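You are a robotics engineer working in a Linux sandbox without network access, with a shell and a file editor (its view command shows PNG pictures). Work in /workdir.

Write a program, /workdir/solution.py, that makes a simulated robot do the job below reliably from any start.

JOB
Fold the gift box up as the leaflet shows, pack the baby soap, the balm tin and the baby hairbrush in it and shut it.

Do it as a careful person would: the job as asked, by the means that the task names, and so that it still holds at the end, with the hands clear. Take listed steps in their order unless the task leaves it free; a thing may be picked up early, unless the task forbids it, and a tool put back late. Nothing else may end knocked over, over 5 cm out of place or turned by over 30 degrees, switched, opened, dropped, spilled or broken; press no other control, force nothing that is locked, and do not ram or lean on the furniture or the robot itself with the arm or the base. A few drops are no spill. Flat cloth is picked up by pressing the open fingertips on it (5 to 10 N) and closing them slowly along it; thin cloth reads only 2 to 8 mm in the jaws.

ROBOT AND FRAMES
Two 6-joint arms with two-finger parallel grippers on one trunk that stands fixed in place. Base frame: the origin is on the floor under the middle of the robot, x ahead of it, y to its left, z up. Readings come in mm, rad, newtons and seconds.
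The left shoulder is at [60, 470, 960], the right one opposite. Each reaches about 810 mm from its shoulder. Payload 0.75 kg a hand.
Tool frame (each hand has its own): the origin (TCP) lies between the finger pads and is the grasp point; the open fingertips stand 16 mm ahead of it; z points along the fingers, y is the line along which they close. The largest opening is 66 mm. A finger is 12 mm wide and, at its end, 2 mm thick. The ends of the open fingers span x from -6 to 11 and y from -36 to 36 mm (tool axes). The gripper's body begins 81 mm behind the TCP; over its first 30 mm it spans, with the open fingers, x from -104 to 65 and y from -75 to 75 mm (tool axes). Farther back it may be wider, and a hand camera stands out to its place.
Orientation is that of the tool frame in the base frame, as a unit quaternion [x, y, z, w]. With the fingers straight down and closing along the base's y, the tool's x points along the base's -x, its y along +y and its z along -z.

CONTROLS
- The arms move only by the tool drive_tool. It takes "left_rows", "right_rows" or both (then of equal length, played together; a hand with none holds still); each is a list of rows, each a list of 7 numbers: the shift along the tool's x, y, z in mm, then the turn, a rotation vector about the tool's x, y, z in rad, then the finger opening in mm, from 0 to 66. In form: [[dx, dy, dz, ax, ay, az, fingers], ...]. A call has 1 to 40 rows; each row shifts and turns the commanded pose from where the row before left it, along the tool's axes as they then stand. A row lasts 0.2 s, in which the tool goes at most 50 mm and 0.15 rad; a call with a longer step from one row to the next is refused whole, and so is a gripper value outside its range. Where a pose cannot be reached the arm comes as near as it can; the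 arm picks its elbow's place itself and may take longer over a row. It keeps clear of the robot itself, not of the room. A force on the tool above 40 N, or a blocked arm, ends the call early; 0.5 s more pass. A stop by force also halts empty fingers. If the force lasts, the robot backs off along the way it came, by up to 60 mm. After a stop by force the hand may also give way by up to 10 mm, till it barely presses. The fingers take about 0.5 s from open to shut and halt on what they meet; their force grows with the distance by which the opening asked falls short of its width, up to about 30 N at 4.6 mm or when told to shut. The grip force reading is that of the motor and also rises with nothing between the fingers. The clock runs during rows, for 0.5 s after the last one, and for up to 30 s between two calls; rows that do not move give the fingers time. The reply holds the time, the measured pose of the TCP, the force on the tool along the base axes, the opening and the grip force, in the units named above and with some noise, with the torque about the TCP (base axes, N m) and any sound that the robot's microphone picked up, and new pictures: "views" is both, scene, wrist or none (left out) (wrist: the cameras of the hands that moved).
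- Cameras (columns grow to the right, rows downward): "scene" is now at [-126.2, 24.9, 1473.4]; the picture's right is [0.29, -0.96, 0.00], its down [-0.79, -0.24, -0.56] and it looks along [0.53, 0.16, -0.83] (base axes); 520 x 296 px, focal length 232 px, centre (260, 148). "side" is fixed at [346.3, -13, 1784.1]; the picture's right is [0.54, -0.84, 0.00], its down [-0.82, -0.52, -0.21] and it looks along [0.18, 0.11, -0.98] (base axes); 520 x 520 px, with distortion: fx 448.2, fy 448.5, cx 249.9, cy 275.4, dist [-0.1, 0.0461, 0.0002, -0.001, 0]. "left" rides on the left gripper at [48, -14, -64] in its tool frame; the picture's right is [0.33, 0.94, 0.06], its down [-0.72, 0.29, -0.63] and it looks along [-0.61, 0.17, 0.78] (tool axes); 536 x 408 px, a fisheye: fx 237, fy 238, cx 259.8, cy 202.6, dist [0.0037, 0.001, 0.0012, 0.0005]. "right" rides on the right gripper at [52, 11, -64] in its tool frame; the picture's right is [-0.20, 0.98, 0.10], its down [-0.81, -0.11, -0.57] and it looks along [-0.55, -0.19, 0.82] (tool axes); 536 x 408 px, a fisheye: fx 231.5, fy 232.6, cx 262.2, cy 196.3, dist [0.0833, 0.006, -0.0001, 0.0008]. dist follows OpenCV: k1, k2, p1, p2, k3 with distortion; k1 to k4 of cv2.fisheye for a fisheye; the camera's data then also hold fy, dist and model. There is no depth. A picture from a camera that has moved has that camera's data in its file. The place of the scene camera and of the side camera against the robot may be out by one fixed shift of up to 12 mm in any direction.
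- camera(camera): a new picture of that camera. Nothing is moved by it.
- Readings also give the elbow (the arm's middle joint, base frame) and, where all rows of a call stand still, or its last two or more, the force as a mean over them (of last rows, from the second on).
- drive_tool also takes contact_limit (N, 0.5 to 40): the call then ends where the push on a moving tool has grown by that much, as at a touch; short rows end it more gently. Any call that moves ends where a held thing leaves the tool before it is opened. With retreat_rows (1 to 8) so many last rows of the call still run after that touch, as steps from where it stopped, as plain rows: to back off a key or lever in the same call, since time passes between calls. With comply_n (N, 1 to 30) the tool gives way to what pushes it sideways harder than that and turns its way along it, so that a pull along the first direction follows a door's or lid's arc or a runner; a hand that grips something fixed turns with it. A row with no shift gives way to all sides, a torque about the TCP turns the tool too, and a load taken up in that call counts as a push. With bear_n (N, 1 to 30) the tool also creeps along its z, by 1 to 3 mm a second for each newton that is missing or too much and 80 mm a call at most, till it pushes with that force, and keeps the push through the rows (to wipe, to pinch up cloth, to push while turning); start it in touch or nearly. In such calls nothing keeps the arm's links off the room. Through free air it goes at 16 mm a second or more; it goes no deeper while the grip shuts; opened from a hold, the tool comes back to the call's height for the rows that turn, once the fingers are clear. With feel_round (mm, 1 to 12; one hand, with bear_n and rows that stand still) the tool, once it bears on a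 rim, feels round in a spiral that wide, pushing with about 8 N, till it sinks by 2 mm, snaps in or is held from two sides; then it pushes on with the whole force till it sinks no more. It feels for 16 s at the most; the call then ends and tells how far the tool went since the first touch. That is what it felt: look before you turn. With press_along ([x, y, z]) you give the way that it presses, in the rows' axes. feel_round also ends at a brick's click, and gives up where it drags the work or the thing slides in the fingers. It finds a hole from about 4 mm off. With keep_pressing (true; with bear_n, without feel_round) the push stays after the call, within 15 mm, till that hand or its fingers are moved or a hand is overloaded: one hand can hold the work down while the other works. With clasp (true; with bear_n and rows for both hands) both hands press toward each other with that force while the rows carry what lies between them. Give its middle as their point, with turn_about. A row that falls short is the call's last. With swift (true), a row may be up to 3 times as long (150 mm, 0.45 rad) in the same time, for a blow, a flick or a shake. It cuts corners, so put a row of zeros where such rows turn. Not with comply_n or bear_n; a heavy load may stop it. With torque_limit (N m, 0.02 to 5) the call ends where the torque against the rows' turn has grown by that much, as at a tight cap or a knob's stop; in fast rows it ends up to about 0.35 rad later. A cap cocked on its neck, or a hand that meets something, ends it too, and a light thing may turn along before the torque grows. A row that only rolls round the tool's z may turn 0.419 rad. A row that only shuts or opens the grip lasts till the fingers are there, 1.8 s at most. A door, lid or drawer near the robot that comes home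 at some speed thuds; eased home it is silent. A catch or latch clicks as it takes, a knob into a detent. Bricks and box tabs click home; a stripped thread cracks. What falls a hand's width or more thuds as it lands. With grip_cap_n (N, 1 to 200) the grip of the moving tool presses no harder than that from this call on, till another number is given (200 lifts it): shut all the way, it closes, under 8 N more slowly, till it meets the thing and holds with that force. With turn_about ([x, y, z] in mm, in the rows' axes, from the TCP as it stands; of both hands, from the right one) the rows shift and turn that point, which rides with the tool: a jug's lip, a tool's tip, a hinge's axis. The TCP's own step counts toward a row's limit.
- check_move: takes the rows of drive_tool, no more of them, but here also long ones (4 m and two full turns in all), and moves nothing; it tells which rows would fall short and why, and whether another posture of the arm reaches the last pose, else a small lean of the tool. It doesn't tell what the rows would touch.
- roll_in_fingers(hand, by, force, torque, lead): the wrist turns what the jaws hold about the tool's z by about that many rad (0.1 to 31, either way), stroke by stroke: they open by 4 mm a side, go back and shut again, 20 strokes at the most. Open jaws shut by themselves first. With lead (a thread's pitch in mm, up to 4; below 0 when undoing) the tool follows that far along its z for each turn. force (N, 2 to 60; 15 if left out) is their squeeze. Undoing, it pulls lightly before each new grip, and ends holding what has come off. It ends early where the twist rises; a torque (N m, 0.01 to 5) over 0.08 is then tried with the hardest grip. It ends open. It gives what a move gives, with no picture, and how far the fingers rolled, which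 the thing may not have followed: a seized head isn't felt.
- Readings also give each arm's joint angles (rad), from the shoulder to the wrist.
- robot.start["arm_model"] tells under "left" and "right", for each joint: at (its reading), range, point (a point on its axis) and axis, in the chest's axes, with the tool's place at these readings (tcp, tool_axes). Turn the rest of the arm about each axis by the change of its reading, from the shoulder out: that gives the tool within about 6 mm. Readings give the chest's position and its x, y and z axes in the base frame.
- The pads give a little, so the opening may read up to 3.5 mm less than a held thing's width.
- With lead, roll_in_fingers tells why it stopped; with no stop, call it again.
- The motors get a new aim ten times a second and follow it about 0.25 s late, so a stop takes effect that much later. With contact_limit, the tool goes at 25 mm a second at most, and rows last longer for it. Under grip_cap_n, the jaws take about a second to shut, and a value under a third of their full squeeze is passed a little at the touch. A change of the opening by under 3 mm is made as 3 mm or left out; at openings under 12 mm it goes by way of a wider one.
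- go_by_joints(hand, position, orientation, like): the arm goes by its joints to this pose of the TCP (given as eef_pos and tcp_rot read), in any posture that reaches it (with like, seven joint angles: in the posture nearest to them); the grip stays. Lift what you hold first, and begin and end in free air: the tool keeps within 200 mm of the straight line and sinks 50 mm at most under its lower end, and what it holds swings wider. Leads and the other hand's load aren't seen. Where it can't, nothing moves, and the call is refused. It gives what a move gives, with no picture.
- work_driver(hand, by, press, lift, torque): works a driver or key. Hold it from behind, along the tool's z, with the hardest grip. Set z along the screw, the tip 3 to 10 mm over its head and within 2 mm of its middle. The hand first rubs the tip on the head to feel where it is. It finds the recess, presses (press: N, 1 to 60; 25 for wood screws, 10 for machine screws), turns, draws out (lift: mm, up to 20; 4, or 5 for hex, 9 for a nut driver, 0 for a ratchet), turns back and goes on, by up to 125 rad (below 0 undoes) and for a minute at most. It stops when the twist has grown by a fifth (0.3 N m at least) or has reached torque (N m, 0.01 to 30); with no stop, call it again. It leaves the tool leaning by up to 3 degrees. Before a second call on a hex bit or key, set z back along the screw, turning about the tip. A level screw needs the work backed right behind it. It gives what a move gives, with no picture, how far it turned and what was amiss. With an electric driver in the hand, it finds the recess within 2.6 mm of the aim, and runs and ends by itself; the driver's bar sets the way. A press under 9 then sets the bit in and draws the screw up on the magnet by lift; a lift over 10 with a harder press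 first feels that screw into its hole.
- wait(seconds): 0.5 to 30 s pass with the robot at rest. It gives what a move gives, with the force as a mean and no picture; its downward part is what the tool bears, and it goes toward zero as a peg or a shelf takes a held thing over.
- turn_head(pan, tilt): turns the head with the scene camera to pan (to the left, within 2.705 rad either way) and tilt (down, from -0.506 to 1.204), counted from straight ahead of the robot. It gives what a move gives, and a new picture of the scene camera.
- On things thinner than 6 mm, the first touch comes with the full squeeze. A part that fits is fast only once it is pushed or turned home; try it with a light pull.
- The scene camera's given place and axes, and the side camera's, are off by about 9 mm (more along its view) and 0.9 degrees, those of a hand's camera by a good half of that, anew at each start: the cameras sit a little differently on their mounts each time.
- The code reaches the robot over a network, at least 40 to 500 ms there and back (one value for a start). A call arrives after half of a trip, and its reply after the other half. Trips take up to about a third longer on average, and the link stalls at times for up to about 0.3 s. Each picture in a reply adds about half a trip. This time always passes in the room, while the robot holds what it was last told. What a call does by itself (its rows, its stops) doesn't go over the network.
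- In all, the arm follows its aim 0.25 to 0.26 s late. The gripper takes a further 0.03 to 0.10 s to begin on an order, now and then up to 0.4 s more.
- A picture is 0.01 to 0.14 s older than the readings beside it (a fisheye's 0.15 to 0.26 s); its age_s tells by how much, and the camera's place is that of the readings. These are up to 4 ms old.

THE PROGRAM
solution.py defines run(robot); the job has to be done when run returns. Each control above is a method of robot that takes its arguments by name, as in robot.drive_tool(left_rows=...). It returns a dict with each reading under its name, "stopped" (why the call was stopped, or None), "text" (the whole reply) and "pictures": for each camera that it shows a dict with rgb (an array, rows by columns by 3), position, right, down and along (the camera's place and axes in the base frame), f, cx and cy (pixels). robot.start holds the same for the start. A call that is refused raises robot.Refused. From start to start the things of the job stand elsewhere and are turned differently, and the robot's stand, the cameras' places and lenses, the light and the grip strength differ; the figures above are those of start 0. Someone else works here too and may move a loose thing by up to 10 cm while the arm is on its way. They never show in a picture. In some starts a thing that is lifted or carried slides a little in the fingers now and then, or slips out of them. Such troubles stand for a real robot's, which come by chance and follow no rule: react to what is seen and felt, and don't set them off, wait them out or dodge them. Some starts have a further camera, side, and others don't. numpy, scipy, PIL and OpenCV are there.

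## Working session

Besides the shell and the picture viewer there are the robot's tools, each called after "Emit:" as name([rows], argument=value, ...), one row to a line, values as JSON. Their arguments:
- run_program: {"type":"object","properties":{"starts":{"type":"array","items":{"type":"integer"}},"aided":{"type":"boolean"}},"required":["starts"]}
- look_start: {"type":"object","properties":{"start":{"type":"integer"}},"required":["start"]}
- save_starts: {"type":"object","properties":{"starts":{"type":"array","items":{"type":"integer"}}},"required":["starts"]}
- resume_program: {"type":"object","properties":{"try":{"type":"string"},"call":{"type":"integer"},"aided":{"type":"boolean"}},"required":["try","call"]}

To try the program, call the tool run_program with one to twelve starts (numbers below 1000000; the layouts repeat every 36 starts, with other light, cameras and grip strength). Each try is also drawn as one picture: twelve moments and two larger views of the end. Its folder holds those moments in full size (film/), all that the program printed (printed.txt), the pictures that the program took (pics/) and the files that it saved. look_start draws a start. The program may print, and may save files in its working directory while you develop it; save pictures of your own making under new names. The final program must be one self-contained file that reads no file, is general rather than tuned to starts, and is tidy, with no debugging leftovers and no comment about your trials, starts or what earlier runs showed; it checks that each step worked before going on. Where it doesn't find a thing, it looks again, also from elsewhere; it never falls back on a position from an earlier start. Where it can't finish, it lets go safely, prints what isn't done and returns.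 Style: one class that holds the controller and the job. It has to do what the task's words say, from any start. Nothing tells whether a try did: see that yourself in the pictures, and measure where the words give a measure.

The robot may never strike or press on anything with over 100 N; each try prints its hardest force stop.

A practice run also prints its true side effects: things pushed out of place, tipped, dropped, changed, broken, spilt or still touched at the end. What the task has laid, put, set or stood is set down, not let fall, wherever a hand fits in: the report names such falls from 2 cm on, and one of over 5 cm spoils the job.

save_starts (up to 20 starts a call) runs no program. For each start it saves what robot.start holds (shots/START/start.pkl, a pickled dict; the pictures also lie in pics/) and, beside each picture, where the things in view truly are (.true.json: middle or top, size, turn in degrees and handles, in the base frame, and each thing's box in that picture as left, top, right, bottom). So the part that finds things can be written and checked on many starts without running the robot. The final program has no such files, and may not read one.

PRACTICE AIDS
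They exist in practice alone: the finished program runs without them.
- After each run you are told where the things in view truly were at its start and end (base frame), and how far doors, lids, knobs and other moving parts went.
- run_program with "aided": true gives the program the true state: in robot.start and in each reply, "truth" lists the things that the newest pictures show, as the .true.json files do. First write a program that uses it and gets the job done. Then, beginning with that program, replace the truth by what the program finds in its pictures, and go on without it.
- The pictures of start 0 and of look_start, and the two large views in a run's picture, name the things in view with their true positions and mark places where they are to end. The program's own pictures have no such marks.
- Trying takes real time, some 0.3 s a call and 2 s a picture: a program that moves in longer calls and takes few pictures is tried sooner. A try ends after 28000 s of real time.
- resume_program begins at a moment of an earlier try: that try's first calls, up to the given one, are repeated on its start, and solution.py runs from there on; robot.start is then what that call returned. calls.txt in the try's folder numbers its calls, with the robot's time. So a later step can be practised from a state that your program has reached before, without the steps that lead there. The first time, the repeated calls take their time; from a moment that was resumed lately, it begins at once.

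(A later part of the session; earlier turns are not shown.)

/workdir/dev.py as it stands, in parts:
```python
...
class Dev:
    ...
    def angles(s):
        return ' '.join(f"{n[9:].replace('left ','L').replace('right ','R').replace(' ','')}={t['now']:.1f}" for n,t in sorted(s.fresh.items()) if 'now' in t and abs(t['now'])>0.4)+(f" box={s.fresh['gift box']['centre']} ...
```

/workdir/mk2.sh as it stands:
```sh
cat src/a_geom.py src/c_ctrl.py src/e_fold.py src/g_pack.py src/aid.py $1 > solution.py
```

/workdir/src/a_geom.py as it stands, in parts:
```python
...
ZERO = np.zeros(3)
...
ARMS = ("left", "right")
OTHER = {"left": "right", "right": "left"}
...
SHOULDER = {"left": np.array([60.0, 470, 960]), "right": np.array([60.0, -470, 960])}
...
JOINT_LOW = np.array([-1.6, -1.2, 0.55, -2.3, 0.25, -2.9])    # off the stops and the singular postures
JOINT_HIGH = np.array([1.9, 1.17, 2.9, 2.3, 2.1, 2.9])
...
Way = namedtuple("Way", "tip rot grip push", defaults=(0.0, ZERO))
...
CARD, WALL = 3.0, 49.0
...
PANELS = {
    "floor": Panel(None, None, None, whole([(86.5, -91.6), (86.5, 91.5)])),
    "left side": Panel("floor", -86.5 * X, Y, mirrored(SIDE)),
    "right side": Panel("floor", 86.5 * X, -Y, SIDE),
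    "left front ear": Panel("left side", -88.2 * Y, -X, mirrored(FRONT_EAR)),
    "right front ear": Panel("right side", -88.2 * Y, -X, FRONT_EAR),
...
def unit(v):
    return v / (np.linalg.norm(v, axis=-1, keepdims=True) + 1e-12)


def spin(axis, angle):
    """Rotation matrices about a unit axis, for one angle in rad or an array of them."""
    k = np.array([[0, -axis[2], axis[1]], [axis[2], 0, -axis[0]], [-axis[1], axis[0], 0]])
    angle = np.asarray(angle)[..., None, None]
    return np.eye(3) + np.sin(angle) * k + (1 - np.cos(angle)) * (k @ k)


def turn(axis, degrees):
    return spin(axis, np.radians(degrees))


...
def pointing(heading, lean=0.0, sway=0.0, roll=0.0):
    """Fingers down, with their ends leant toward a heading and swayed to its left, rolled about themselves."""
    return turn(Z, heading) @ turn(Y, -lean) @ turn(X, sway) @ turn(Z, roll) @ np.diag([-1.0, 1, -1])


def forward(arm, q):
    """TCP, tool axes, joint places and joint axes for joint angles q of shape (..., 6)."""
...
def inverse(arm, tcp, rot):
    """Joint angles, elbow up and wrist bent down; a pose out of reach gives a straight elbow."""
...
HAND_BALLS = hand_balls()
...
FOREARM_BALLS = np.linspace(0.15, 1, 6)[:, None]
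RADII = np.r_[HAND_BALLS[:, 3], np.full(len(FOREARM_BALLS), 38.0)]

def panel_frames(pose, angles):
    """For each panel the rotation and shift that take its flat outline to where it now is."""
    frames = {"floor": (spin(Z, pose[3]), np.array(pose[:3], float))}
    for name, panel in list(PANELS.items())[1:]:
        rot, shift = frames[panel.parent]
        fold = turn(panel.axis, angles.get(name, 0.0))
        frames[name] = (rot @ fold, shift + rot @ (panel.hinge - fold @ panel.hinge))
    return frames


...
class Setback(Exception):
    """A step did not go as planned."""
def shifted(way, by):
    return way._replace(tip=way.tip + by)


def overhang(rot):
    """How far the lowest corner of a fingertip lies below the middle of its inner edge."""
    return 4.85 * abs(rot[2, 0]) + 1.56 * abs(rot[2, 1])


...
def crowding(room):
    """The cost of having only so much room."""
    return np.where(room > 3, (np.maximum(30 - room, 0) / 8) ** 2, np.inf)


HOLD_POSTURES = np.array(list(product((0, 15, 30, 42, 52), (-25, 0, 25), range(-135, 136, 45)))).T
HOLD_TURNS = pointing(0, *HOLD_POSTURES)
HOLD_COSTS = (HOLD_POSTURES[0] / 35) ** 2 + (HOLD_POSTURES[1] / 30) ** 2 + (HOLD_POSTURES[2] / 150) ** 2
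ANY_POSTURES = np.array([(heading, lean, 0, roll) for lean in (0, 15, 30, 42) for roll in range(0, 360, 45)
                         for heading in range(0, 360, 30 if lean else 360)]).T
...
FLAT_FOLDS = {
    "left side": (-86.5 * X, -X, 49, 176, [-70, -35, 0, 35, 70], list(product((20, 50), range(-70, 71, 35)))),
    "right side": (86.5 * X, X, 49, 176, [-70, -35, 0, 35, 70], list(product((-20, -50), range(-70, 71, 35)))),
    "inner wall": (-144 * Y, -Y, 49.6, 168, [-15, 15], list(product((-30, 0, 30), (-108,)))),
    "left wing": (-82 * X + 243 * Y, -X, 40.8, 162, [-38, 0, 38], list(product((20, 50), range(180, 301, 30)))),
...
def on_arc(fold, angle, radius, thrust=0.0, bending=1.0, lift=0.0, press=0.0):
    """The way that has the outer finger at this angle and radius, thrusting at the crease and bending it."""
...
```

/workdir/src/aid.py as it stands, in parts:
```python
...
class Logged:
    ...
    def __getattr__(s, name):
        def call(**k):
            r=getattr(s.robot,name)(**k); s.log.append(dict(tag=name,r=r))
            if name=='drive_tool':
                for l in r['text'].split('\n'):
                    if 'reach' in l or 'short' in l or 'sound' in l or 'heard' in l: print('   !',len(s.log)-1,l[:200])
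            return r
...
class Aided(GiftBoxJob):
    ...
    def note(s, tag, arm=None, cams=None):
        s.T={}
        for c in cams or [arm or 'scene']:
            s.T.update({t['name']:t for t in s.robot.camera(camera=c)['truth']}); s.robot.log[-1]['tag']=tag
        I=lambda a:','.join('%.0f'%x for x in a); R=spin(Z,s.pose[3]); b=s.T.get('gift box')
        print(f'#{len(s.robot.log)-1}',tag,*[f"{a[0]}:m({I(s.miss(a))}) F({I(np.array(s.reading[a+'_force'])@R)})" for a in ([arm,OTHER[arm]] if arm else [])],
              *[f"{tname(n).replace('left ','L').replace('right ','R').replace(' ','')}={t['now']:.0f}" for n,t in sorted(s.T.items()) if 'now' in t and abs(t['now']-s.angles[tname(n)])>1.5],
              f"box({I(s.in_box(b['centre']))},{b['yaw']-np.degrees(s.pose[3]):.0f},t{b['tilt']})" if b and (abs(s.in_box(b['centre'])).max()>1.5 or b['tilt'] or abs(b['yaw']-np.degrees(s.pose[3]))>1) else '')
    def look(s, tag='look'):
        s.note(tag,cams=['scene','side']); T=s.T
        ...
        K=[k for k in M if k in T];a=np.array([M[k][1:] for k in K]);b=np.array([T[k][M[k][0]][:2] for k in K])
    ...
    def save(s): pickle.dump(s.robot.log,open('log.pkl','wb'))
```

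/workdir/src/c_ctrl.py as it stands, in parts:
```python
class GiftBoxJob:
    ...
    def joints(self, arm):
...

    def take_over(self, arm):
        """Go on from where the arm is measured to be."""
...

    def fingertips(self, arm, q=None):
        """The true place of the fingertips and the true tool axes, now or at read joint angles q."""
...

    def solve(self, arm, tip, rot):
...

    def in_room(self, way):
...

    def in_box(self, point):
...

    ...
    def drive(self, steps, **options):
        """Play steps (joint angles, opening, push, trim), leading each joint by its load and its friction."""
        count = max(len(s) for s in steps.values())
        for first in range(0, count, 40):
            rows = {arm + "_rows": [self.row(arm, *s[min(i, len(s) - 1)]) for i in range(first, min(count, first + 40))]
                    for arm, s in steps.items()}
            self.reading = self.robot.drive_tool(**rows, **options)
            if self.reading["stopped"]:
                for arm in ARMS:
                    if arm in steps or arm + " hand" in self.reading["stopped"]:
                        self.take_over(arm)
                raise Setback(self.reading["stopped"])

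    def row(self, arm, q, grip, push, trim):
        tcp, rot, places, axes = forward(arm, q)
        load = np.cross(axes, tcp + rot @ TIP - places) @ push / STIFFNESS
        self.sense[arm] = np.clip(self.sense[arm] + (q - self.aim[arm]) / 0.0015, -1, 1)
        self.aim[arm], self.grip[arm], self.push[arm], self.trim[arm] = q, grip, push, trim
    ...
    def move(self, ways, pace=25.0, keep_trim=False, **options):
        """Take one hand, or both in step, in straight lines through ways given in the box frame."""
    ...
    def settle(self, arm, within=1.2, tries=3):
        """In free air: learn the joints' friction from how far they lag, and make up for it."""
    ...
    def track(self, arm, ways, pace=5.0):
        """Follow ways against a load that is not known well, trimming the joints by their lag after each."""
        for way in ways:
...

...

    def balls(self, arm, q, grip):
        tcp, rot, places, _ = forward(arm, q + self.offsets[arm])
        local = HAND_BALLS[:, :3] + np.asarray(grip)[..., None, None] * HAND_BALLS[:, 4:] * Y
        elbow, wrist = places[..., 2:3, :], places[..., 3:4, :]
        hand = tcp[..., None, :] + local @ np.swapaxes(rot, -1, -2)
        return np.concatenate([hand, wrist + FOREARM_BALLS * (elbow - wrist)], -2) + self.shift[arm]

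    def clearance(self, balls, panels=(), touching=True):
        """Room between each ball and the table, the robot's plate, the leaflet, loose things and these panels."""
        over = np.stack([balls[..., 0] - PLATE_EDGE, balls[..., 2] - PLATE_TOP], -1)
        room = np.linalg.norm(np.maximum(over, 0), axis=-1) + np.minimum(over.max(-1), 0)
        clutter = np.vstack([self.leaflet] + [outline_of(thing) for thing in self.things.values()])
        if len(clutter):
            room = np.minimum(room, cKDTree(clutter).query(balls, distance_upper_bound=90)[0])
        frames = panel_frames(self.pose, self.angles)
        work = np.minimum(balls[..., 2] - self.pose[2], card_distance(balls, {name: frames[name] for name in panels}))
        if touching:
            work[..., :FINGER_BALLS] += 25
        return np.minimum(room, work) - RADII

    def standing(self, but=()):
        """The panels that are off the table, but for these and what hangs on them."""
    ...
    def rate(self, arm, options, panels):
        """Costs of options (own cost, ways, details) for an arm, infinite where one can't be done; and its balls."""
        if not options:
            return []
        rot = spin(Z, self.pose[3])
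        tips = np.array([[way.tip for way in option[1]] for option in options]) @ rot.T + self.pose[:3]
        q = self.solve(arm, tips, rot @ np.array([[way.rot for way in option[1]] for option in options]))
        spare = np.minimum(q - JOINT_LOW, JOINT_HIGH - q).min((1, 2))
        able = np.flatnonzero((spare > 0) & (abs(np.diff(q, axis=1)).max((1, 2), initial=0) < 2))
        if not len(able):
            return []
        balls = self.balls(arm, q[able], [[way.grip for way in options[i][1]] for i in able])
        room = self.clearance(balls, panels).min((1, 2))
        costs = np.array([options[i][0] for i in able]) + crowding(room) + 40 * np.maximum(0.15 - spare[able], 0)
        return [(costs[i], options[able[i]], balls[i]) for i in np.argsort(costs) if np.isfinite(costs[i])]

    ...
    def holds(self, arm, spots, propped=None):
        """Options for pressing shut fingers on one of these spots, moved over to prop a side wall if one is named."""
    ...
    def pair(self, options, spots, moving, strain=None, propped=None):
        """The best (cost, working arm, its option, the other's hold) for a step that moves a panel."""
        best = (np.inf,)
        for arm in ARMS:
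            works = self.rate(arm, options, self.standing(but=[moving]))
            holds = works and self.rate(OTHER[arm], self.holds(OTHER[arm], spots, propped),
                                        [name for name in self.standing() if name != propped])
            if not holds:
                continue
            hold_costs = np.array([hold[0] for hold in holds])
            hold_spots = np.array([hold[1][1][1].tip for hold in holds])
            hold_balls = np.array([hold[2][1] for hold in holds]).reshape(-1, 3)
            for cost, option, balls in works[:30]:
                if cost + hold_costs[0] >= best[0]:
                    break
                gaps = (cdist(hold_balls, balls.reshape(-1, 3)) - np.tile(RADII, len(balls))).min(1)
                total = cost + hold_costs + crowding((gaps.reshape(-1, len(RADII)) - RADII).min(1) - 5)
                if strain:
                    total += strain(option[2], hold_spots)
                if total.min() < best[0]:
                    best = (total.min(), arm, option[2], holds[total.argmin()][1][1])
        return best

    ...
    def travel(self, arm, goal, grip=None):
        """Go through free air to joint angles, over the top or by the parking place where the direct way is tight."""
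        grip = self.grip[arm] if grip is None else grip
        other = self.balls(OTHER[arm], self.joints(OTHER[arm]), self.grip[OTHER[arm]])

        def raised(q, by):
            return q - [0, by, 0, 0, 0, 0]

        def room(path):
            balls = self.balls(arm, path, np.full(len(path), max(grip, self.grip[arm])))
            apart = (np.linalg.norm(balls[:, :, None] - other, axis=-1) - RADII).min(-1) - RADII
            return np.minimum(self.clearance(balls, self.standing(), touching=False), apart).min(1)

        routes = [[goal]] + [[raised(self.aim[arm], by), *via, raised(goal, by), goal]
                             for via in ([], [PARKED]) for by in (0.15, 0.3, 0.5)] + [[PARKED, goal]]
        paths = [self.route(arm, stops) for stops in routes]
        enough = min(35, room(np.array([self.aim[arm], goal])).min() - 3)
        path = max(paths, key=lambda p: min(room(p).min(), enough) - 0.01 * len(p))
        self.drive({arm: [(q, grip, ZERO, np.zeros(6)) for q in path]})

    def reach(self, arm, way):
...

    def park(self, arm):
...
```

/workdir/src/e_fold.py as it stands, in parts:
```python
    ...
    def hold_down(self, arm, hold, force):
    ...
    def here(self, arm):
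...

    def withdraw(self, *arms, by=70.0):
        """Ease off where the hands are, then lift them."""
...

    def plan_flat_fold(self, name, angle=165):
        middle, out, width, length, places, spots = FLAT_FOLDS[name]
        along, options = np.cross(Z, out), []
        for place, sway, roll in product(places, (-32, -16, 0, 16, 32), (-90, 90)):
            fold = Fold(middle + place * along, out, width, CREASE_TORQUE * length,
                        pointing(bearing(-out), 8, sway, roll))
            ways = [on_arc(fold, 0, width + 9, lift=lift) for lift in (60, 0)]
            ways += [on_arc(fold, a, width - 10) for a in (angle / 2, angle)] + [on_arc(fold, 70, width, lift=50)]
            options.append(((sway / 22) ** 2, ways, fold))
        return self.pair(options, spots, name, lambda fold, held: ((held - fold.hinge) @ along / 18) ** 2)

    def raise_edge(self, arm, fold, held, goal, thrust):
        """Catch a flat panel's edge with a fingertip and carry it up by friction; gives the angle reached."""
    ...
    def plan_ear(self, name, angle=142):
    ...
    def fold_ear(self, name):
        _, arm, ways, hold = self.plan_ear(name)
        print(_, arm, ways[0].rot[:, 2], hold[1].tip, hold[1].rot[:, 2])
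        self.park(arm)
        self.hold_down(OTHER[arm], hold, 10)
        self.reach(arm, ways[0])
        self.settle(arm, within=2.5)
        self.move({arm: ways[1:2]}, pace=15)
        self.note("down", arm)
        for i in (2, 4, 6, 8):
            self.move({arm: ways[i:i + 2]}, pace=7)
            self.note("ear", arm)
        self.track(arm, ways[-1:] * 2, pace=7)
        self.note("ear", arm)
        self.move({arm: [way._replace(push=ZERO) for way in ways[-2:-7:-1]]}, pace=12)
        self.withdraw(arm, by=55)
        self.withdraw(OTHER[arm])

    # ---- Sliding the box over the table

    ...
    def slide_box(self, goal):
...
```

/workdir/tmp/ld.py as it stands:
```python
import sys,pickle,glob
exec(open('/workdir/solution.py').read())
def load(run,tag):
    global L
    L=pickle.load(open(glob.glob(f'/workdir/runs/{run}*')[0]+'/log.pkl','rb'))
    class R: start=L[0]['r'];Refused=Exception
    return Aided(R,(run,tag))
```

Emit:
run_program(starts=[32], aided=true)

```text
start 32: the program ran to its end; ended at 116 s after 195 calls; force stops 0; side effects: none; picture: runs/027_start32/film.png
truly, at the start (base frame, mm): gift box middle [457.0, 95.0, 740.0], turned 14.0 degrees; baby soap middle [346.0, -157.0, 750.0], turned 79.0 degrees; gift box inside top [457.0, 97.0, 741.0], turned 14.0 degrees; balm tin middle [319.0, -75.0, 748.0], turned 162.0 degrees; baby hairbrush middle [639.0, -236.0, 748.0], turned 158.0 degrees; gift box left side middle [349.0, 68.0, 740.0], turned to 0.0 degrees (shut 90.0, open 0.0); gift box left back ear middle [322.0, 181.0, 740.0], turned to 0.0 degrees (shut 90.0, open 0.0); gift box left front ear middle [378.0, -46.0, 740.0], turned to -0.0 degrees (shut 90.0, open 0.0); gift box inner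 wall middle [498.0, -72.0, 740.0], turned to 0.0 degrees (shut 90.0, open 0.0); gift box back wall middle [429.0, 208.0, 740.0], turned to -0.0 degrees (shut 90.0, open 0.0); gift box front wall middle [485.0, -18.0, 740.0], turned to -0.0 degrees (shut 90.0, open 0.0); gift box wall top middle [492.0, -45.0, 740.0], turned to -0.0 degrees (shut 90.0, open 0.0); gift box right side middle [565.0, 122.0, 740.0], turned to 0.0 degrees (shut 90.0, open 0.0); gift box left lid wing middle [304.0, 294.0, 740.0], turned to 0.0 degrees (shut 90.0, open 0.0); gift box lid middle [402.0, 315.0, 740.0], turned to 0.0 degrees (shut 90.0, open 0.0); gift box right back ear middle [537.0, 234.0, 740.0], turned to 0.0 degrees (shut 90.0, open 0.0)
truly, at the end (base frame, mm): gift box middle [457.0, 95.0, 740.0], turned 14.0 degrees; baby soap middle [346.0, -157.0, 750.0], turned 79.0 degrees; gift box inside top [457.0, 97.0, 741.0], turned 14.0 degrees; balm tin middle [319.0, -75.0, 748.0], turned 162.0 degrees; baby hairbrush middle [639.0, -236.0, 748.0], turned 158.0 degrees; gift box left side middle [349.0, 68.0, 740.0], turned to 0.0 degrees (shut 90.0, open 0.0); gift box left front ear middle [378.0, -46.0, 740.0], turned to -0.0 degrees (shut 90.0, open 0.0); gift box front wall middle [485.0, -18.0, 740.0], turned to -0.0 degrees (shut 90.0, open 0.0); gift box wall top middle [492.0, -45.0, 740.0], turned to -0.0 degrees (shut 90.0, open 0.0); gift box left back ear middle [322.0, 181.0, 740.0], turned to 0.0 degrees (shut 90.0, open 0.0); gift box inner wall middle [498.0, -72.0, 740.0], turned to 0.0 degrees (shut 90.0, open 0.0); gift box back wall middle [429.0, 208.0, 740.0], turned to -0.0 degrees (shut 90.0, open 0.0); gift box right side middle [565.0, 122.0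, 740.0], turned to 0.0 degrees (shut 90.0, open 0.0); gift box right front ear middle [593.0, 8.0, 740.0], turned to -0.0 degrees (shut 90.0, open 0.0); gift box right back ear middle [537.0, 234.0, 740.0], turned to 0.0 degrees (shut 90.0, open 0.0); gift box left lid wing middle [304.0, 294.0, 740.0], turned to 0.0 degrees (shut 90.0, open 0.0)
truly, parts that move: gift box left side turns from 90 (shut) to 0 (open) degrees: 0 at the start, 0 to 0 on the way, 0 at the end; gift box left back ear turns from 90 (shut) to 0 (open) degrees: 0 at the start, 0 to 0 on the way, 0 at the end; gift box left front ear turns from 90 (shut) to 0 (open) degrees: -0 at the start, -0 to -0 on the way, -0 at the end; gift box inner wall turns from 90 (shut) to 0 (open) degrees: 0 at the start, 0 to 0 on the way, 0 at the end; gift box back wall turns from 90 (shut) to 0 (open) degrees: -0 at the start, -0 to -0 on the way, -0 at the end; gift box front wall turns from 90 (shut) to 0 (open) degrees: -0 at the start, -0 to -0 on the way, -0 at the end; gift box wall top turns from 90 (shut) to 0 (open) degrees: -0 at the start, -0 to -0 on the way, -0 at the end; gift box right side turns from 90 (shut) to 0 (open) degrees: 0 at the start, 0 to 0 on the way, 0 at the end
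right hand would fall short: row 30, 31, 32, 33, 34, 35, 36, 37, 38, 39, 40 (row 30: the arm would meet the other arm; short by 5.0 mm and 0.0 rad; no clear posture reaches the last pose from here)
```

```bash
cd /workdir && export OMP_NUM_THREADS=1 && cat > tmp/t.py <<'E'
exec(open('/workdir/tmp/ld.py').read())
import re,collections
j=load('026','0')
j.offsets={a:np.zeros(6) for a in ARMS};j.shift={a:np.zeros(3) for a in ARMS}
O=pickle.load(open('runs/027_start32/cm.pkl','rb'));D=[];C=collections.Counter();S=[]
for ql,p,d,R,t in O:
    m=re.search(r'\(row (\d+): ([^;]*); short by ([\d.]+)',t);C[m and m[2]]+=1
    if m and 'other arm' in m[2] and int(m[1])>1:
        q=inverse('right',p+d*(7*(int(m[1])-1)-min(float(m[3]),7)/2),R);A,B=j.balls('left',ql,66.),j.balls('right',q,0.)
        g=cdist(A,B)-RADII-RADII[:,None];B2=j.balls('right',q,66.);g2=cdist(A,B2)-RADII-RADII[:,None]
        D.append((round(g.min()),round(g2.min()),*map(int,np.unravel_index(g2.argmin(),g.shape))));S.append((ql,q))
print(C);D=np.array(sorted(D));print(np.percentile(D[:,:2],[0,10,25,50,75,90,100],axis=0).T);print(D[-25:].tolist())
pickle.dump(S,open('tmp/sc.pkl','wb'))
E
python3 tmp/t.py
```

```text
Counter({'the arm would meet the other arm': 118, None: 57, 'joint 6 at its end (1 is at the shoulder)': 3, "the arm would meet the robot's body": 1, 'the arm is stretched': 1})
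[[-50.   -39.3  -30.   -19.    -6.25   1.    15.  ]
 [-51.   -41.   -32.   -19.   -10.    -4.     6.  ]]
[[-4, -4, 18, 15], [-4, -3, 6, 17], [-3, -10, 17, 5], [-3, -3, 12, 15], [-2, -11, 18, 9], [-1, -1, 19, 15], [-1, -1, 19, 15], [0, -4, 7, 11], [0, 0, 15, 15], [0, 0, 18, 15], [0, 4, 19, 8], [1, -9, 14, 0], [1, -2, 14, 3], [1, 1, 18, 15], [2, -11, 19, 11], [2, -6, 16, 2], [4, -16, 12, 8], [4, -10, 17, 1], [4, 6, 18, 2], [6, -7, 19, 10], [7, -7, 14, 7], [8, -15, 17, 3], [9, -5, 18, 7], [14, -10, 12, 4], [15, -11, 17, 7]]
```

```bash
cd /workdir && export OMP_NUM_THREADS=1 && cat > tmp/t.py <<'E'
exec(open('/workdir/tmp/ld.py').read())
j=load('026','left side')
_,arm,ways,hold=j.plan_ear('left front ear')
w=j.in_room(ways[-1]);qr=j.solve('right',w.tip,w.rot)
o,sh=j.offsets,j.shift
j.offsets={a:np.zeros(6) for a in ARMS};j.shift={a:np.zeros(3) for a in ARMS}
for i in(136,138,140,141):
  j.reading=L[i]['r']
  for g in(0.,66.):
    A,B=[j.balls(a,j.joints(a),g) for a in ARMS]
    d=cdist(A,B)-RADII-RADII[:,None];k=np.argsort(d.ravel())[:4];print(i,g,[(round(d.ravel()[x]),*map(int,np.unravel_index(x,d.shape))) for x in k])
  print(j.joints('left'),j.joints('right'),j.fingertips('left')[1][:,0],j.fingertips('right')[1][:,0])
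j.offsets,j.shift=o,sh
print(HAND_BALLS[10:])
# far ear
cap=[]
j.pair=lambda o,*a,**k:cap.append(o)
j.plan_ear('right front ear');O=cap[0]
rot=spin(Z,j.pose[3]);tips=np.array([[w.tip for w in o[1]] for o in O])@rot.T+j.pose[:3]
q=j.solve('right',tips,rot@np.array([[w.rot for w in o[1]] for o in O]));sp=np.minimum(q-JOINT_LOW,JOINT_HIGH-q).min(1)
ok=np.flatnonzero(sp.min(1)>0);print(len(ok),tips[0])
B=j.balls('right',q[ok],np.zeros(q[ok].shape[:2]));c=j.clearance(B,j.standing(but=['right front ear']))
for i,k in enumerate(ok): print(ANY_POSTURES[:,k],c[i].min().round(),np.unravel_index(c[i].argmin(),c[i].shape))
E
python3 tmp/t.py
```

```text
136 0.0 [(45, 12, 12), (48, 18, 12), (48, 12, 8), (51, 17, 8)]
136 66.0 [(17, 10, 8), (18, 8, 4), (19, 8, 6), (19, 10, 6)]
[0.87 0.79 1.4  0.03 0.95 1.7 ] [ 0.83  0.8   1.27  0.22  0.87 -2.69] [-0.66 -0.75  0.02] [0.97 0.24 0.08]
138 0.0 [(27, 18, 12), (27, 12, 12), (28, 12, 8), (32, 17, 8)]
138 66.0 [(1, 12, 8), (2, 8, 4), (2, 10, 8), (3, 8, 6)]
[0.87 0.79 1.4  0.03 0.95 1.7 ] [ 0.86  0.84  1.19  0.2   0.9  -2.64] [-0.66 -0.75  0.02] [0.97 0.24 0.08]
140 0.0 [(25, 18, 12), (26, 12, 12), (27, 12, 8), (31, 17, 8)]
140 66.0 [(0, 12, 8), (1, 8, 4), (2, 10, 8), (2, 8, 6)]
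[0.87 0.79 1.4  0.03 0.95 1.7 ] [ 0.87  0.84  1.19  0.2   0.9  -2.63] [-0.66 -0.75  0.03] [0.97 0.23 0.08]
141 0.0 [(25, 18, 12), (26, 12, 12), (27, 12, 8), (31, 17, 8)]
141 66.0 [(0, 12, 8), (1, 8, 4), (2, 10, 8), (2, 8, 6)]
[0.87 0.79 1.4  0.03 0.95 1.7 ] [ 0.87  0.84  1.19  0.2   0.9  -2.63] [-0.66 -0.75  0.03] [0.97 0.23 0.08]
[[  -7.   -20.   -92.    27.    -0.5]
 [  -7.    20.   -92.    27.     0.5]
 [  -7.   -36.  -100.    30.     0. ]
 [  -7.     0.  -100.    30.     0. ]
 [  -7.    36.  -100.    30.     0. ]
 [ -82.     0.  -104.    31.     0. ]
 [ -50.     0.  -112.    22.     0. ]
 [  52.     0.   -74.    27.     0. ]
 [   0.     0.  -135.    38.     0. ]
 [   0.     0.  -190.    38.     0. ]]
0 [[603.69 -26.67 810.91]
 [603.69 -26.67 760.91]
 [572.47 -44.   769.18]
 [537.97 -22.95 776.26]
 [534.34  12.15 775.34]]
```

```bash
cd /workdir && export OMP_NUM_THREADS=1
python3 - <<'E'
p='src/c_ctrl.py';s=open(p).read()
a=s.index("    def balls(self");b=s.index("    def clearance(self")
s=s[:a]+'''    def balls(self, arm, q, grip):
        return arm_balls(arm, q + self.offsets[arm], grip) + self.shift[arm]

'''+s[b:]
s=s.replace('''"""Costs of options (own cost, ways, details) for an arm, infinite where one can't be done; and its balls."""''','''"""(cost, option, joint angles) for those options (own cost, ways, details) that an arm can do, best first."""''')
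s=s.replace("return [(costs[i], options[able[i]], balls[i])","return [(costs[i], options[able[i]], q[able[i]])")
s=s.replace('''np.array([hold[2][1] for hold in holds]).reshape(-1, 3)
            for cost, option, balls in works[:30]:''','''arm_balls(OTHER[arm], np.array([hold[2][1] for hold in holds])).reshape(-1, 3)
            for cost, option, q in works[:30]:''')
s=s.replace('''                gaps = (cdist(hold_balls, balls.reshape(-1, 3)) - np.tile(RADII, len(balls))).min(1)
                total = cost + hold_costs + crowding((gaps.reshape(-1, len(RADII)) - RADII).min(1) - 5)''','''                gaps = (cdist(hold_balls, arm_balls(arm, q).reshape(-1, 3)) - np.tile(RADII, len(q))).min(1)
                total = cost + hold_costs + crowding(1.5 * (gaps.reshape(-1, len(RADII)) - RADII).min(1) - 9)''')
s=s.replace('''        other = self.balls(OTHER[arm], self.joints(OTHER[arm]), self.grip[OTHER[arm]])
''','''        other = arm_balls(OTHER[arm], self.joints(OTHER[arm]))
''')
s=s.replace("apart = (np.linalg.norm(balls[:, :, None] - other","apart = (np.linalg.norm(arm_balls(arm, path)[:, :, None] - other")
s=s.replace('''                raise Setback(self.reading["stopped"])
''','''                raise Setback(self.reading["stopped"])
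            if "out of reach" in self.reading["text"]:
                for arm in steps:
                    self.take_over(arm)
                raise Setback("a pose was out of reach")
''')
open(p,'w').write(s)
p='src/a_geom.py';s=open(p).read()
s=s.replace('''def panel_frames(''','''def arm_balls(arm, q, grip=66.0):
    """The middles of the balls that cover a hand and its forearm."""
    tcp, rot, places, _ = forward(arm, q)
    local = HAND_BALLS[:, :3] + np.asarray(grip)[..., None, None] * HAND_BALLS[:, 4:] * Y
    elbow, wrist = places[..., 2:3, :], places[..., 3:4, :]
    hand = tcp[..., None, :] + local @ np.swapaxes(rot, -1, -2)
    return np.concatenate([hand, wrist + FOREARM_BALLS * (elbow - wrist)], -2)


def panel_frames(''')
s=s.replace("(0, 15, 30, 42) for roll","(0, 15, 27, 36, 44) for roll").replace("product((0, 15, 30, 42, 52), (-25, 0, 25)","product((0, 15, 27, 36, 44, 52), (-30, -15, 0, 15, 30)")
s=s.replace("list(product((20, 50), range(-70, 71, 35)))","list(product((-20, 15, 45), range(-70, 71, 35)))").replace("list(product((-20, -50), range(-70, 71, 35)))","list(product((20, -15, -45), range(-70, 71, 35)))")
s=s.replace('''"inner wall": (-144 * Y, -Y, 49.6, 168, [-15, 15], list(product((-30, 0, 30), (-108,)))),''','''"front wall": (-91.6 * Y, -Y, 102, 175, [-15, 0, 15], list(product((-30, 0, 30), (-20, 10, 40)))),''')
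open(p,'w').write(s)
p='src/e_fold.py';s=open(p).read()
s=s.replace("lambda fold, held: ((held - fold.hinge) @ along / 18) ** 2)","lambda fold, held: ((held - fold.hinge) @ along / 25) ** 2\n                         + ((held - fold.hinge) @ out / 55) ** 2)")
s=s.replace('''        self.note("down", arm)
        for i in (2, 4, 6, 8):
            self.move({arm: ways[i:i + 2]}, pace=7)
            self.note("ear", arm)
''','''        self.move({arm: ways[2:-1]}, pace=7)
''')
s=s.replace('''    # ---- Sliding''','''    def plan_front_roll(self):
        """One finger takes the inner wall up, over and down, while the other comes to back the front wall."""
        options = []
        for x, sway, roll in product((-15, 0, 15), (-32, -16, 0, 16, 32), (-90, 90)):
            def way(y, z, ahead, force, lean=20, grip=42.0):
                rot = turn(X, lean) @ pointing(90, 0, sway, roll)
                ahead = np.array([0, np.sin(ahead), np.cos(ahead)])
                return Way(np.array([x, y, z + overhang(rot)]) - 2.5 * ahead - grip / 2 * turn(X, lean) @ Y,
                           rot, grip, force * ahead)

            first = np.radians(max(self.angles["front wall"], 17))
            ways = [way(-91.6 - 101 * np.cos(a), 101 * np.sin(a) - 11, a, 2.2) for a in np.linspace(first, np.pi / 2, 5)]
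            ways += [way(-91.6 + 41 * np.sin(a), WALL + 41 * np.cos(a), a + np.pi / 2, 6) for a in np.radians((25, 50, 72, 90))]
            for a, lean in zip(np.radians((105, 120, 135, 150, 165)), (18, 14, 9, 4, 0)):
                y = -84.8 + 34 * np.sin(a)
                ways.append(way(y, WALL + 34 * np.cos(a), a + np.pi / 2, 0, lean, (y + 95) / np.cos(np.radians(lean)))
                            ._replace(push=-7 * np.sin(a) * Z))
            behind = shifted(ways[0], -12 * Y)._replace(push=ZERO)
            ways = [shifted(behind, 50 * Z), behind, *ways]
            options.append(((sway / 22) ** 2, ways[1::2], ways))
        return self.pair(options, list(product((-30, 0, 30), (10, 35, 60))), "front wall",
                         lambda _, held: (held[:, 1] / 50) ** 2 + (held[:, 0] / 40) ** 2)

    def lift_front(self):
        _, arm, fold, hold = self.plan_flat_fold("front wall", 55)
        print(_, arm, fold.hinge, fold.rot[:, 2], hold[1].tip, hold[1].rot[:, 2])
        self.park(arm)
        held = self.hold_down(OTHER[arm], hold, 16)
        self.reach(arm, on_arc(fold, 0, fold.width + 9, lift=60))
        print(self.raise_edge(arm, fold, held, 52, 9))
        self.withdraw(*ARMS)

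    def roll_front(self):
        _, arm, ways, hold = self.plan_front_roll()
        print(_, arm, ways[0].rot[:, 2], hold[1].tip, hold[1].rot[:, 2])
        self.park(arm)
        self.hold_down(OTHER[arm], hold, 16)
        self.reach(arm, ways[0])
        self.move({arm: ways[1:2]})
        self.settle(arm, within=2)
        self.move({arm: ways[2:6]}, pace=8)
        for way in ways[6:]:
            self.track(arm, [way])
            self.note("roll", arm)
        pinch = self.here(arm)._replace(grip=0.0)
        self.move({arm: [pinch._replace(tip=np.array([pinch.tip[0], -88.2, 13]))] * 5})
        self.note("pinch", arm)
        print(self.reading[arm + "_grip_width"])
        self.move({arm: [self.here(arm)._replace(grip=24.0)] * 3})
        self.withdraw(*ARMS)

    # ---- Sliding''')
open(p,'w').write(s)
E
sed -i "s/'sound' in l or 'heard' in l/'sound' in l or 'heard' in l or 'click' in l/" src/aid.py
cat > x.py <<'E'
def run(robot):
    j=Aided(robot,('026','left front ear'))
    try:
        j.slide_box(np.array([420,20,0,np.radians(0)])); j.look('moved')
        for n in ('right front ear','left back ear','right back ear'):
            j.fold_ear(n); j.look(n)
        j.lift_front(); j.look('lifted')
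        j.roll_front(); j.look('rolled')
    finally: j.save()
E
sh mk2.sh x.py; cat > tmp/t.py <<'E'
exec(open('/workdir/tmp/ld.py').read())
j=load('026','left front ear');j.pose[[0,1,3]]=420,20,0
t=time.time()
for n in('right front ear','right back ear','left back ear'): print(n,j.plan_ear(n)[:2],time.time()-t);j.angles[n]=80
print(j.plan_flat_fold('front wall',55)[:2],time.time()-t);print(j.plan_front_roll()[:2],time.time()-t)
j.angles={n:0 for n in PANELS}
for n in('left side','right side','left wing','right wing','flap'): r=j.plan_flat_fold(n);print(n,r[:2],len(r)>1 and (r[2].hinge,r[3][1].tip),time.time()-t)
E
python3 tmp/t.py; tail -4 runs/026*/calls.txt
```

```text
right front ear (np.float64(1.752612603434529), 'right') 0.15080785751342773
right back ear (np.float64(11.685455280286067), 'left') 0.25800180435180664
left back ear (np.float64(5.170082935495289), 'left') 0.4616057872772217
(np.float64(2.8195337913522187), 'right') 0.6561834812164307
(np.float64(19.653488813909643), 'right') 0.7612655162811279
left side (np.float64(10.332089073262313), 'right') (array([-86.5, -35. ,   0. ]), array([15.  ,  0.  ,  4.37])) 2.02174973487854
right side (np.float64(12.445059607864492), 'left') (array([86.5, 70. ,  0. ]), array([-15. ,  35. ,   3.7])) 2.130200147628784
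left wing (inf,) False 2.150707483291626
right wing (inf,) False 2.1701512336730957
flap (inf,) False 2.1836211681365967
144 242.0 s drive_tool
145 244.3 s drive_tool
146 244.7 s camera
147 245.2 s camera
```

Emit:
resume_program(try="026_start32", call=147, aided=true)

```text
start 32: the program crashed; ended at 502 s after 148 calls; force stops 0; side effects: none; picture: runs/028_start32/film.png
truly, at the start (base frame, mm): gift box middle [457.0, 95.0, 740.0], turned 14.0 degrees; baby soap middle [346.0, -157.0, 750.0], turned 79.0 degrees; gift box inside top [457.0, 97.0, 741.0], turned 14.0 degrees; balm tin middle [319.0, -75.0, 748.0], turned 162.0 degrees; baby hairbrush middle [639.0, -236.0, 748.0], turned 158.0 degrees; gift box left side middle [349.0, 68.0, 740.0], turned to 0.0 degrees (shut 90.0, open 0.0); gift box left back ear middle [322.0, 181.0, 740.0], turned to 0.0 degrees (shut 90.0, open 0.0); gift box left front ear middle [378.0, -46.0, 740.0], turned to -0.0 degrees (shut 90.0, open 0.0); gift box inner wall middle [498.0, -72.0, 740.0], turned to 0.0 degrees (shut 90.0, open 0.0); gift box back wall middle [429.0, 208.0, 740.0], turned to -0.0 degrees (shut 90.0, open 0.0); gift box front wall middle [485.0, -18.0, 740.0], turned to -0.0 degrees (shut 90.0, open 0.0); gift box wall top middle [492.0, -45.0, 740.0], turned to -0.0 degrees (shut 90.0, open 0.0); gift box right side middle [565.0, 122.0, 740.0], turned to 0.0 degrees (shut 90.0, open 0.0); gift box left lid wing middle [304.0, 294.0, 740.0], turned to 0.0 degrees (shut 90.0, open 0.0); gift box lid middle [402.0, 315.0, 740.0], turned to 0.0 degrees (shut 90.0, open 0.0); gift box right back ear middle [537.0, 234.0, 740.0], turned to 0.0 degrees (shut 90.0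, open 0.0)
truly, at the end (base frame, mm): gift box middle [430.0, 32.0, 740.0], turned 1.0 degrees; baby soap middle [402.0, -270.0, 750.0], turned 13.0 degrees; gift box inside top [430.0, 34.0, 741.0], turned 1.0 degrees; balm tin middle [489.0, -260.0, 748.0], turned -30.0 degrees; baby hairbrush middle [639.0, -236.0, 748.0], turned 158.0 degrees; gift box lid flap middle [425.0, 366.0, 740.0], turned to -0.0 degrees (shut 90.0, open 0.0); gift box inner wall middle [433.0, -139.0, 740.0], turned to 0.0 degrees (shut 90.0, open 0.0); gift box wall top middle [432.0, -112.0, 740.0], turned to -0.0 degrees (shut 90.0, open 0.0); gift box front wall middle [432.0, -84.0, 740.0], turned to -0.0 degrees (shut 90.0, open 0.0); gift box left front ear middle [366.0, -66.0, 770.0], turned to 73.0 degrees (shut 90.0, open 0.0); gift box right front ear middle [525.0, -84.0, 763.0], turned to -1.1 degrees (shut 90.0, open 0.0); gift box lid middle [426.0, 259.0, 740.0], turned to 0.0 degrees (shut 90.0, open 0.0); gift box right lid wing middle [527.0, 264.0, 740.0], turned to 0.0 degrees (shut 90.0, open 0.0); gift box left lid wing middle [325.0, 261.0, 740.0], turned to 0.0 degrees (shut 90.0, open 0.0); gift box right side middle [522.0, 34.0, 764.0], turned to 76.0 degrees (shut 90.0, open 0.0); gift box left side middle [338.0, 31.0, 764.0], turned to 76.1 degrees (shut 90.0, open 0.0)
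truly, parts that move: gift box left side turns from 90 (shut) to 0 (open) degrees: 0 at the start, 0 to 140.8 on the way, 76.1 at the end; gift box left back ear turns from 90 (shut) to 0 (open) degrees: 0 at the start, -12.8 to 0 on the way, -0.9 at the end; gift box left front ear turns from 90 (shut) to 0 (open) degrees: -0 at the start, -12.8 to 130.7 on the way, 73 at the end; gift box inner wall turns from 90 (shut) to 0 (open) degrees: 0 at the start, 0 to 0.1 on the way, 0 at the end; gift box back wall turns from 90 (shut) to 0 (open) degrees: -0 at the start, -0 to 0.1 on the way, -0 at the end; gift box front wall turns from 90 (shut) to 0 (open) degrees: -0 at the start, -0 to 0.1 on the way, -0 at the end; gift box wall top turns from 90 (shut) to 0 (open) degrees: -0 at the start, -0.1 to -0 on the way, -0 at the end; gift box right side turns from 90 (shut) to 0 (open) degrees: 0 at the start, 0 to 135.7 on the way, 76 at the end
[-39.4  -43.62  -0.    -0.21] {'left': array([  0. , 333. ,   1.5]), 'right': array([   0. , -170. ,    1.5])}
#17 slid r:m(-2,-5,-0) F(4,2,0) l:m(-3,-0,-0) F(-3,4,8) box(-26,-35,0,-8,t0)
#20 look box(-26,-35,0,-8,t0)
== mark look 20
[-20.77  -4.33  -0.    -0.08] {'left': array([  0. , 333. ,   1.5]), 'right': array([   0. , -170. ,    1.5])}
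#36 slid r:m(-0,-2,-0) F(2,2,-2) l:m(-0,-1,-0) F(-1,2,2) box(-1,-2,0,-0,t0)
#39 look box(-1,-2,0,-0,t0)
== mark look 39
[-19.56  -1.6   -0.    -0.06] {'left': array([  0. , 333. ,   1.5]), 'right': array([   0. , -170. ,    1.5])}
#53 slid r:m(1,2,2) F(3,2,-1) l:m(-2,-3,0) F(-1,2,2) box(1,-4,0,-1,t0)
#56 look box(1,-5,0,-1,t0)
== mark look 56
[-20.69   2.89  -0.    -0.06] {'left': array([  0. , 333. ,   1.5]), 'right': array([   0. , -170. ,    1.5])}
#73 slid r:m(0,-0,1) F(4,2,-1) l:m(1,10,-0) F(2,-2,0) box(-2,15,0,-0,t0)
#76 look box(-2,15,0,-0,t0)
== mark look 76
[-17.69 -11.86  -0.    -0.06] {'left': array([  0. , 333. ,   1.5]), 'right': array([   0. , -170. ,    1.5])}
#93 slid r:m(-0,-1,-1) F(3,3,-1) l:m(-4,-17,1) F(-2,1,0) box(-3,-5,0,-1,t0)
#96 look box(-3,-5,0,-1,t0)
== mark look 96
[-14.85  -6.69  -0.    -0.04] {'left': array([  0. , 333. ,   1.5]), 'right': array([   0. , -170. ,    1.5])}
#109 slid r:m(2,-0,-1) F(3,2,-1) l:m(-5,-16,1) F(-2,1,1) box(-5,-13,0,-0,t0)
#112 look box(-5,-13,0,-0,t0)
== mark look 112
[-10.32   7.36  -0.    -0.03] {'left': array([  0. , 333. ,   1.5]), 'right': array([   0. , -170. ,    1.5])}
#128 slid r:m(-5,4,0) F(2,2,-1) l:m(6,21,-1) F(2,-0,-2) box(-1,2,0,0,t0)
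#131 look box(-1,2,0,0,t0)
== mark look 131
[-8.67  5.11 -0.   -0.03] {'left': array([  0. , 333. ,   1.5]), 'right': array([   0. , -170. ,    1.5])}
#145 slid r:m(-1,1,1) F(3,3,-2) l:m(6,19,-1) F(2,-1,-1) box(2,17,0,-0,t0)
#148 look box(2,17,0,-0,t0)
== mark look 148
Traceback (most recent call last):
  File "solution.py", line 793, in run
    j.slide_box(np.array([420,20,0,np.radians(0)])); j.look('moved')
    ~~~~~~~~~~~^^^^^^^^^^^^^^^^^^^^^^^^^^^^^^^^^^^^
  File "solution.py", line 696, in slide_box
    raise Setback("the box does not slide as it should")
<run_path>.Setback: the box does not slide as it should
```

```bash
cd /workdir && cat runs/028*/printed.txt | head -70
```

```text
[-39.4  -43.62  -0.    -0.21] {'left': array([  0. , 333. ,   1.5]), 'right': array([   0. , -170. ,    1.5])}
#17 slid r:m(-2,-5,-0) F(4,2,0) l:m(-3,-0,-0) F(-3,4,8) box(-26,-35,0,-8,t0)
#20 look box(-26,-35,0,-8,t0)
== mark look 20
[-20.77  -4.33  -0.    -0.08] {'left': array([  0. , 333. ,   1.5]), 'right': array([   0. , -170. ,    1.5])}
#36 slid r:m(-0,-2,-0) F(2,2,-2) l:m(-0,-1,-0) F(-1,2,2) box(-1,-2,0,-0,t0)
#39 look box(-1,-2,0,-0,t0)
== mark look 39
[-19.56  -1.6   -0.    -0.06] {'left': array([  0. , 333. ,   1.5]), 'right': array([   0. , -170. ,    1.5])}
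#53 slid r:m(1,2,2) F(3,2,-1) l:m(-2,-3,0) F(-1,2,2) box(1,-4,0,-1,t0)
#56 look box(1,-5,0,-1,t0)
== mark look 56
[-20.69   2.89  -0.    -0.06] {'left': array([  0. , 333. ,   1.5]), 'right': array([   0. , -170. ,    1.5])}
#73 slid r:m(0,-0,1) F(4,2,-1) l:m(1,10,-0) F(2,-2,0) box(-2,15,0,-0,t0)
#76 look box(-2,15,0,-0,t0)
== mark look 76
[-17.69 -11.86  -0.    -0.06] {'left': array([  0. , 333. ,   1.5]), 'right': array([   0. , -170. ,    1.5])}
#93 slid r:m(-0,-1,-1) F(3,3,-1) l:m(-4,-17,1) F(-2,1,0) box(-3,-5,0,-1,t0)
#96 look box(-3,-5,0,-1,t0)
== mark look 96
[-14.85  -6.69  -0.    -0.04] {'left': array([  0. , 333. ,   1.5]), 'right': array([   0. , -170. ,    1.5])}
#109 slid r:m(2,-0,-1) F(3,2,-1) l:m(-5,-16,1) F(-2,1,1) box(-5,-13,0,-0,t0)
#112 look box(-5,-13,0,-0,t0)
== mark look 112
[-10.32   7.36  -0.    -0.03] {'left': array([  0. , 333. ,   1.5]), 'right': array([   0. , -170. ,    1.5])}
#128 slid r:m(-5,4,0) F(2,2,-1) l:m(6,21,-1) F(2,-0,-2) box(-1,2,0,0,t0)
#131 look box(-1,2,0,0,t0)
== mark look 131
[-8.67  5.11 -0.   -0.03] {'left': array([  0. , 333. ,   1.5]), 'right': array([   0. , -170. ,    1.5])}
#145 slid r:m(-1,1,1) F(3,3,-2) l:m(6,19,-1) F(2,-1,-1) box(2,17,0,-0,t0)
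#148 look box(2,17,0,-0,t0)
== mark look 148
Traceback (most recent call last):
  File "solution.py", line 793, in run
    j.slide_box(np.array([420,20,0,np.radians(0)])); j.look('moved')
    ~~~~~~~~~~~^^^^^^^^^^^^^^^^^^^^^^^^^^^^^^^^^^^^
  File "solution.py", line 696, in slide_box
    raise Setback("the box does not slide as it should")
<run_path>.Setback: the box does not slide as it should
```

```bash
cd /workdir && export OMP_NUM_THREADS=1
cat > x.py <<'E'
def run(robot):
    j=Aided(robot,('026','left front ear'));print(j.slack)
    try:
        sl={a:j.slack[a].copy() for a in ARMS}
        for a,spot in(('left',(0,116)),('right',(0,-30))):
            j.park(OTHER[a])
            hold=j.rate(a,j.holds(a,[spot]),j.standing())[0][1][1]
            j.hold_down(a,hold,12)
            for lead,F in((1,12),(1,20),(0,12),(0,20)):
                m=sl[a].mean(0);j.slack[a]=m+lead*(sl[a]-m)
                for nm,ang in(('in',180),('out',0),('l',90),('r',-90)):
                    h=j.here(a);h.tip[2]=hold[1].tip[2];d=turn(Z,ang)@unit((h.tip-j.in_box(SHOULDER[a]))*[1,1,0])
                    p0=j.in_room(h).tip;dw=spin(Z,j.pose[3])@d
                    j.move({a:[h._replace(push=-F*Z),h._replace(push=F*(0.5*d-Z)),Way(h.tip+40*d,h.rot,0,F*(0.5*d-Z))]},pace=6)
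                    f=np.array(j.reading[a+'_force']);p1=j.fingertips(a)[0]
                    import io,contextlib
                    with contextlib.redirect_stdout(io.StringIO()): j.look()
                    print(a,lead,F,nm,'finger %.0f card %.0f  F %.0f %.0f'%((p1-p0)@dw,(j.in_room(h).tip-p0)@dw,f@dw,f[2]))
            j.slack[a]=sl[a];j.withdraw(a)
    finally: j.save()
E
sh mk2.sh x.py
```

```text
(no output)
```

Emit:
resume_program(try="026_start32", call=147, aided=true)

```text
start 32: the program ran to its end; ended at 425 s after 112 calls; force stops 0; side effects: none; picture: runs/029_start32/film.png
truly, at the start (base frame, mm): gift box middle [457.0, 95.0, 740.0], turned 14.0 degrees; baby soap middle [346.0, -157.0, 750.0], turned 79.0 degrees; gift box inside top [457.0, 97.0, 741.0], turned 14.0 degrees; balm tin middle [319.0, -75.0, 748.0], turned 162.0 degrees; baby hairbrush middle [639.0, -236.0, 748.0], turned 158.0 degrees; gift box left side middle [349.0, 68.0, 740.0], turned to 0.0 degrees (shut 90.0, open 0.0); gift box left back ear middle [322.0, 181.0, 740.0], turned to 0.0 degrees (shut 90.0, open 0.0); gift box left front ear middle [378.0, -46.0, 740.0], turned to -0.0 degrees (shut 90.0, open 0.0); gift box inner wall middle [498.0, -72.0, 740.0], turned to 0.0 degrees (shut 90.0, open 0.0); gift box back wall middle [429.0, 208.0, 740.0], turned to -0.0 degrees (shut 90.0, open 0.0); gift box front wall middle [485.0, -18.0, 740.0], turned to -0.0 degrees (shut 90.0, open 0.0); gift box wall top middle [492.0, -45.0, 740.0], turned to -0.0 degrees (shut 90.0, open 0.0); gift box right side middle [565.0, 122.0, 740.0], turned to 0.0 degrees (shut 90.0, open 0.0); gift box left lid wing middle [304.0, 294.0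, 740.0], turned to 0.0 degrees (shut 90.0, open 0.0); gift box lid middle [402.0, 315.0, 740.0], turned to 0.0 degrees (shut 90.0, open 0.0); gift box right back ear middle [537.0, 234.0, 740.0], turned to 0.0 degrees (shut 90.0, open 0.0)
truly, at the end (base frame, mm): gift box middle [543.0, -41.0, 740.0], turned 18.0 degrees; baby soap middle [402.0, -270.0, 750.0], turned 13.0 degrees; gift box inside top [542.0, -40.0, 741.0], turned 18.0 degrees; balm tin middle [489.0, -268.0, 748.0], turned -26.0 degrees; baby hairbrush middle [642.0, -246.0, 748.0], turned 171.0 degrees; gift box front wall middle [578.0, -152.0, 740.0], turned to 0.0 degrees (shut 90.0, open 0.0); gift box left front ear middle [510.0, -153.0, 770.0], turned to 72.6 degrees (shut 90.0, open 0.0); gift box wall top middle [586.0, -179.0, 740.0], turned to -0.0 degrees (shut 90.0, open 0.0); gift box right front ear middle [667.0, -125.0, 763.0], turned to -1.1 degrees (shut 90.0, open 0.0); gift box inner wall middle [594.0, -205.0, 740.0], turned to 0.0 degrees (shut 90.0, open 0.0); gift box right side middle [631.0, -13.0, 763.0], turned to 74.9 degrees (shut 90.0, open 0.0); gift box left side middle [454.0, -69.0, 764.0], turned to 75.7 degrees (shut 90.0, open 0.0); gift box back wall middle [508.0, 70.0, 740.0], turned to -0.0 degrees (shut 90.0, open 0.0); gift box right back ear middle [597.0, 97.0, 763.0], turned to -1.1 degrees (shut 90.0, open 0.0); gift box left back ear middle [419.0, 41.0, 763.0], turned to -0.8 degrees (shut 90.0, open 0.0); leaflet middle [821.0, 95.0, 871.0], turned -91.0 degrees
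truly, parts that move: gift box left side turns from 90 (shut) to 0 (open) degrees: 0 at the start, 0 to 76.2 on the way, 75.7 at the end; gift box left back ear turns from 90 (shut) to 0 (open) degrees: 0 at the start, -0.9 to 0 on the way, -0.8 at the end; gift box left front ear turns from 90 (shut) to 0 (open) degrees: -0 at the start, -0 to 73.5 on the way, 72.6 at the end; gift box inner wall turns from 90 (shut) to 0 (open) degrees: 0 at the start, 0 to 0 on the way, 0 at the end; gift box back wall turns from 90 (shut) to 0 (open) degrees: -0 at the start, -0 to -0 on the way, -0 at the end; gift box front wall turns from 90 (shut) to 0 (open) degrees: -0 at the start, -0 to -0 on the way, 0 at the end; gift box wall top turns from 90 (shut) to 0 (open) degrees: -0 at the start, -0 to -0 on the way, -0 at the end; gift box right side turns from 90 (shut) to 0 (open) degrees: 0 at the start, 0 to 76.4 on the way, 74.9 at the end
{'left': array([[-0.02, -0.03,  0.  , -0.01, -0.01, -0.  ],
       [ 0.  ,  0.01,  0.02, -0.  ,  0.  ,  0.01]]), 'right': array([[-0.  , -0.03, -0.01,  0.01, -0.  , -0.  ],
       [ 0.  ,  0.01,  0.01,  0.01,  0.  , -0.  ]])}
left 1 12 in finger 45 card 37  F -5 7
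left 1 12 out finger 38 card 37  F -8 18
left 1 12 l finger 40 card 24  F -8 18
left 1 12 r finger 36 card 27  F -7 20
left 1 20 in finger 48 card 43  F -7 12
left 1 20 out finger 39 card 38  F -12 24
left 1 20 l finger 44 card 41  F -9 23
left 1 20 r finger 41 card 34  F -10 27
left 0 12 in finger 42 card 36  F -7 11
left 0 12 out finger 39 card 21  F -5 3
left 0 12 l finger 42 card 36  F -5 11
left 0 12 r finger 38 card 33  F -4 11
left 0 20 in finger 43 card 38  F -9 17
left 0 20 out finger 40 card 35  F -8 13
left 0 20 l finger 47 card 42  F -8 18
left 0 20 r finger 42 card 37  F -8 18
right 1 12 in finger 50 card 50  F -7 8
right 1 12 out finger 37 card 37  F -9 14
right 1 12 l finger 20 card 18  F -7 17
right 1 12 r finger 60 card 44  F -5 18
right 1 20 in finger 50 card 49  F -10 12
right 1 20 out finger 38 card 38  F -11 22
right 1 20 l finger 44 card 42  F -8 18
right 1 20 r finger 54 card 51  F -9 23
right 0 12 in finger 43 card 42  F -8 12
right 0 12 out finger 37 card 36  F -6 5
right 0 12 l finger 32 card 32  F -5 10
right 0 12 r finger 64 card 60  F -5 10
right 0 20 in finger 44 card 43  F -9 17
right 0 20 out finger 41 card 40  F -10 16
right 0 20 l finger 41 card 40  F -7 17
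right 0 20 r finger 64 card 60  F -7 18
```

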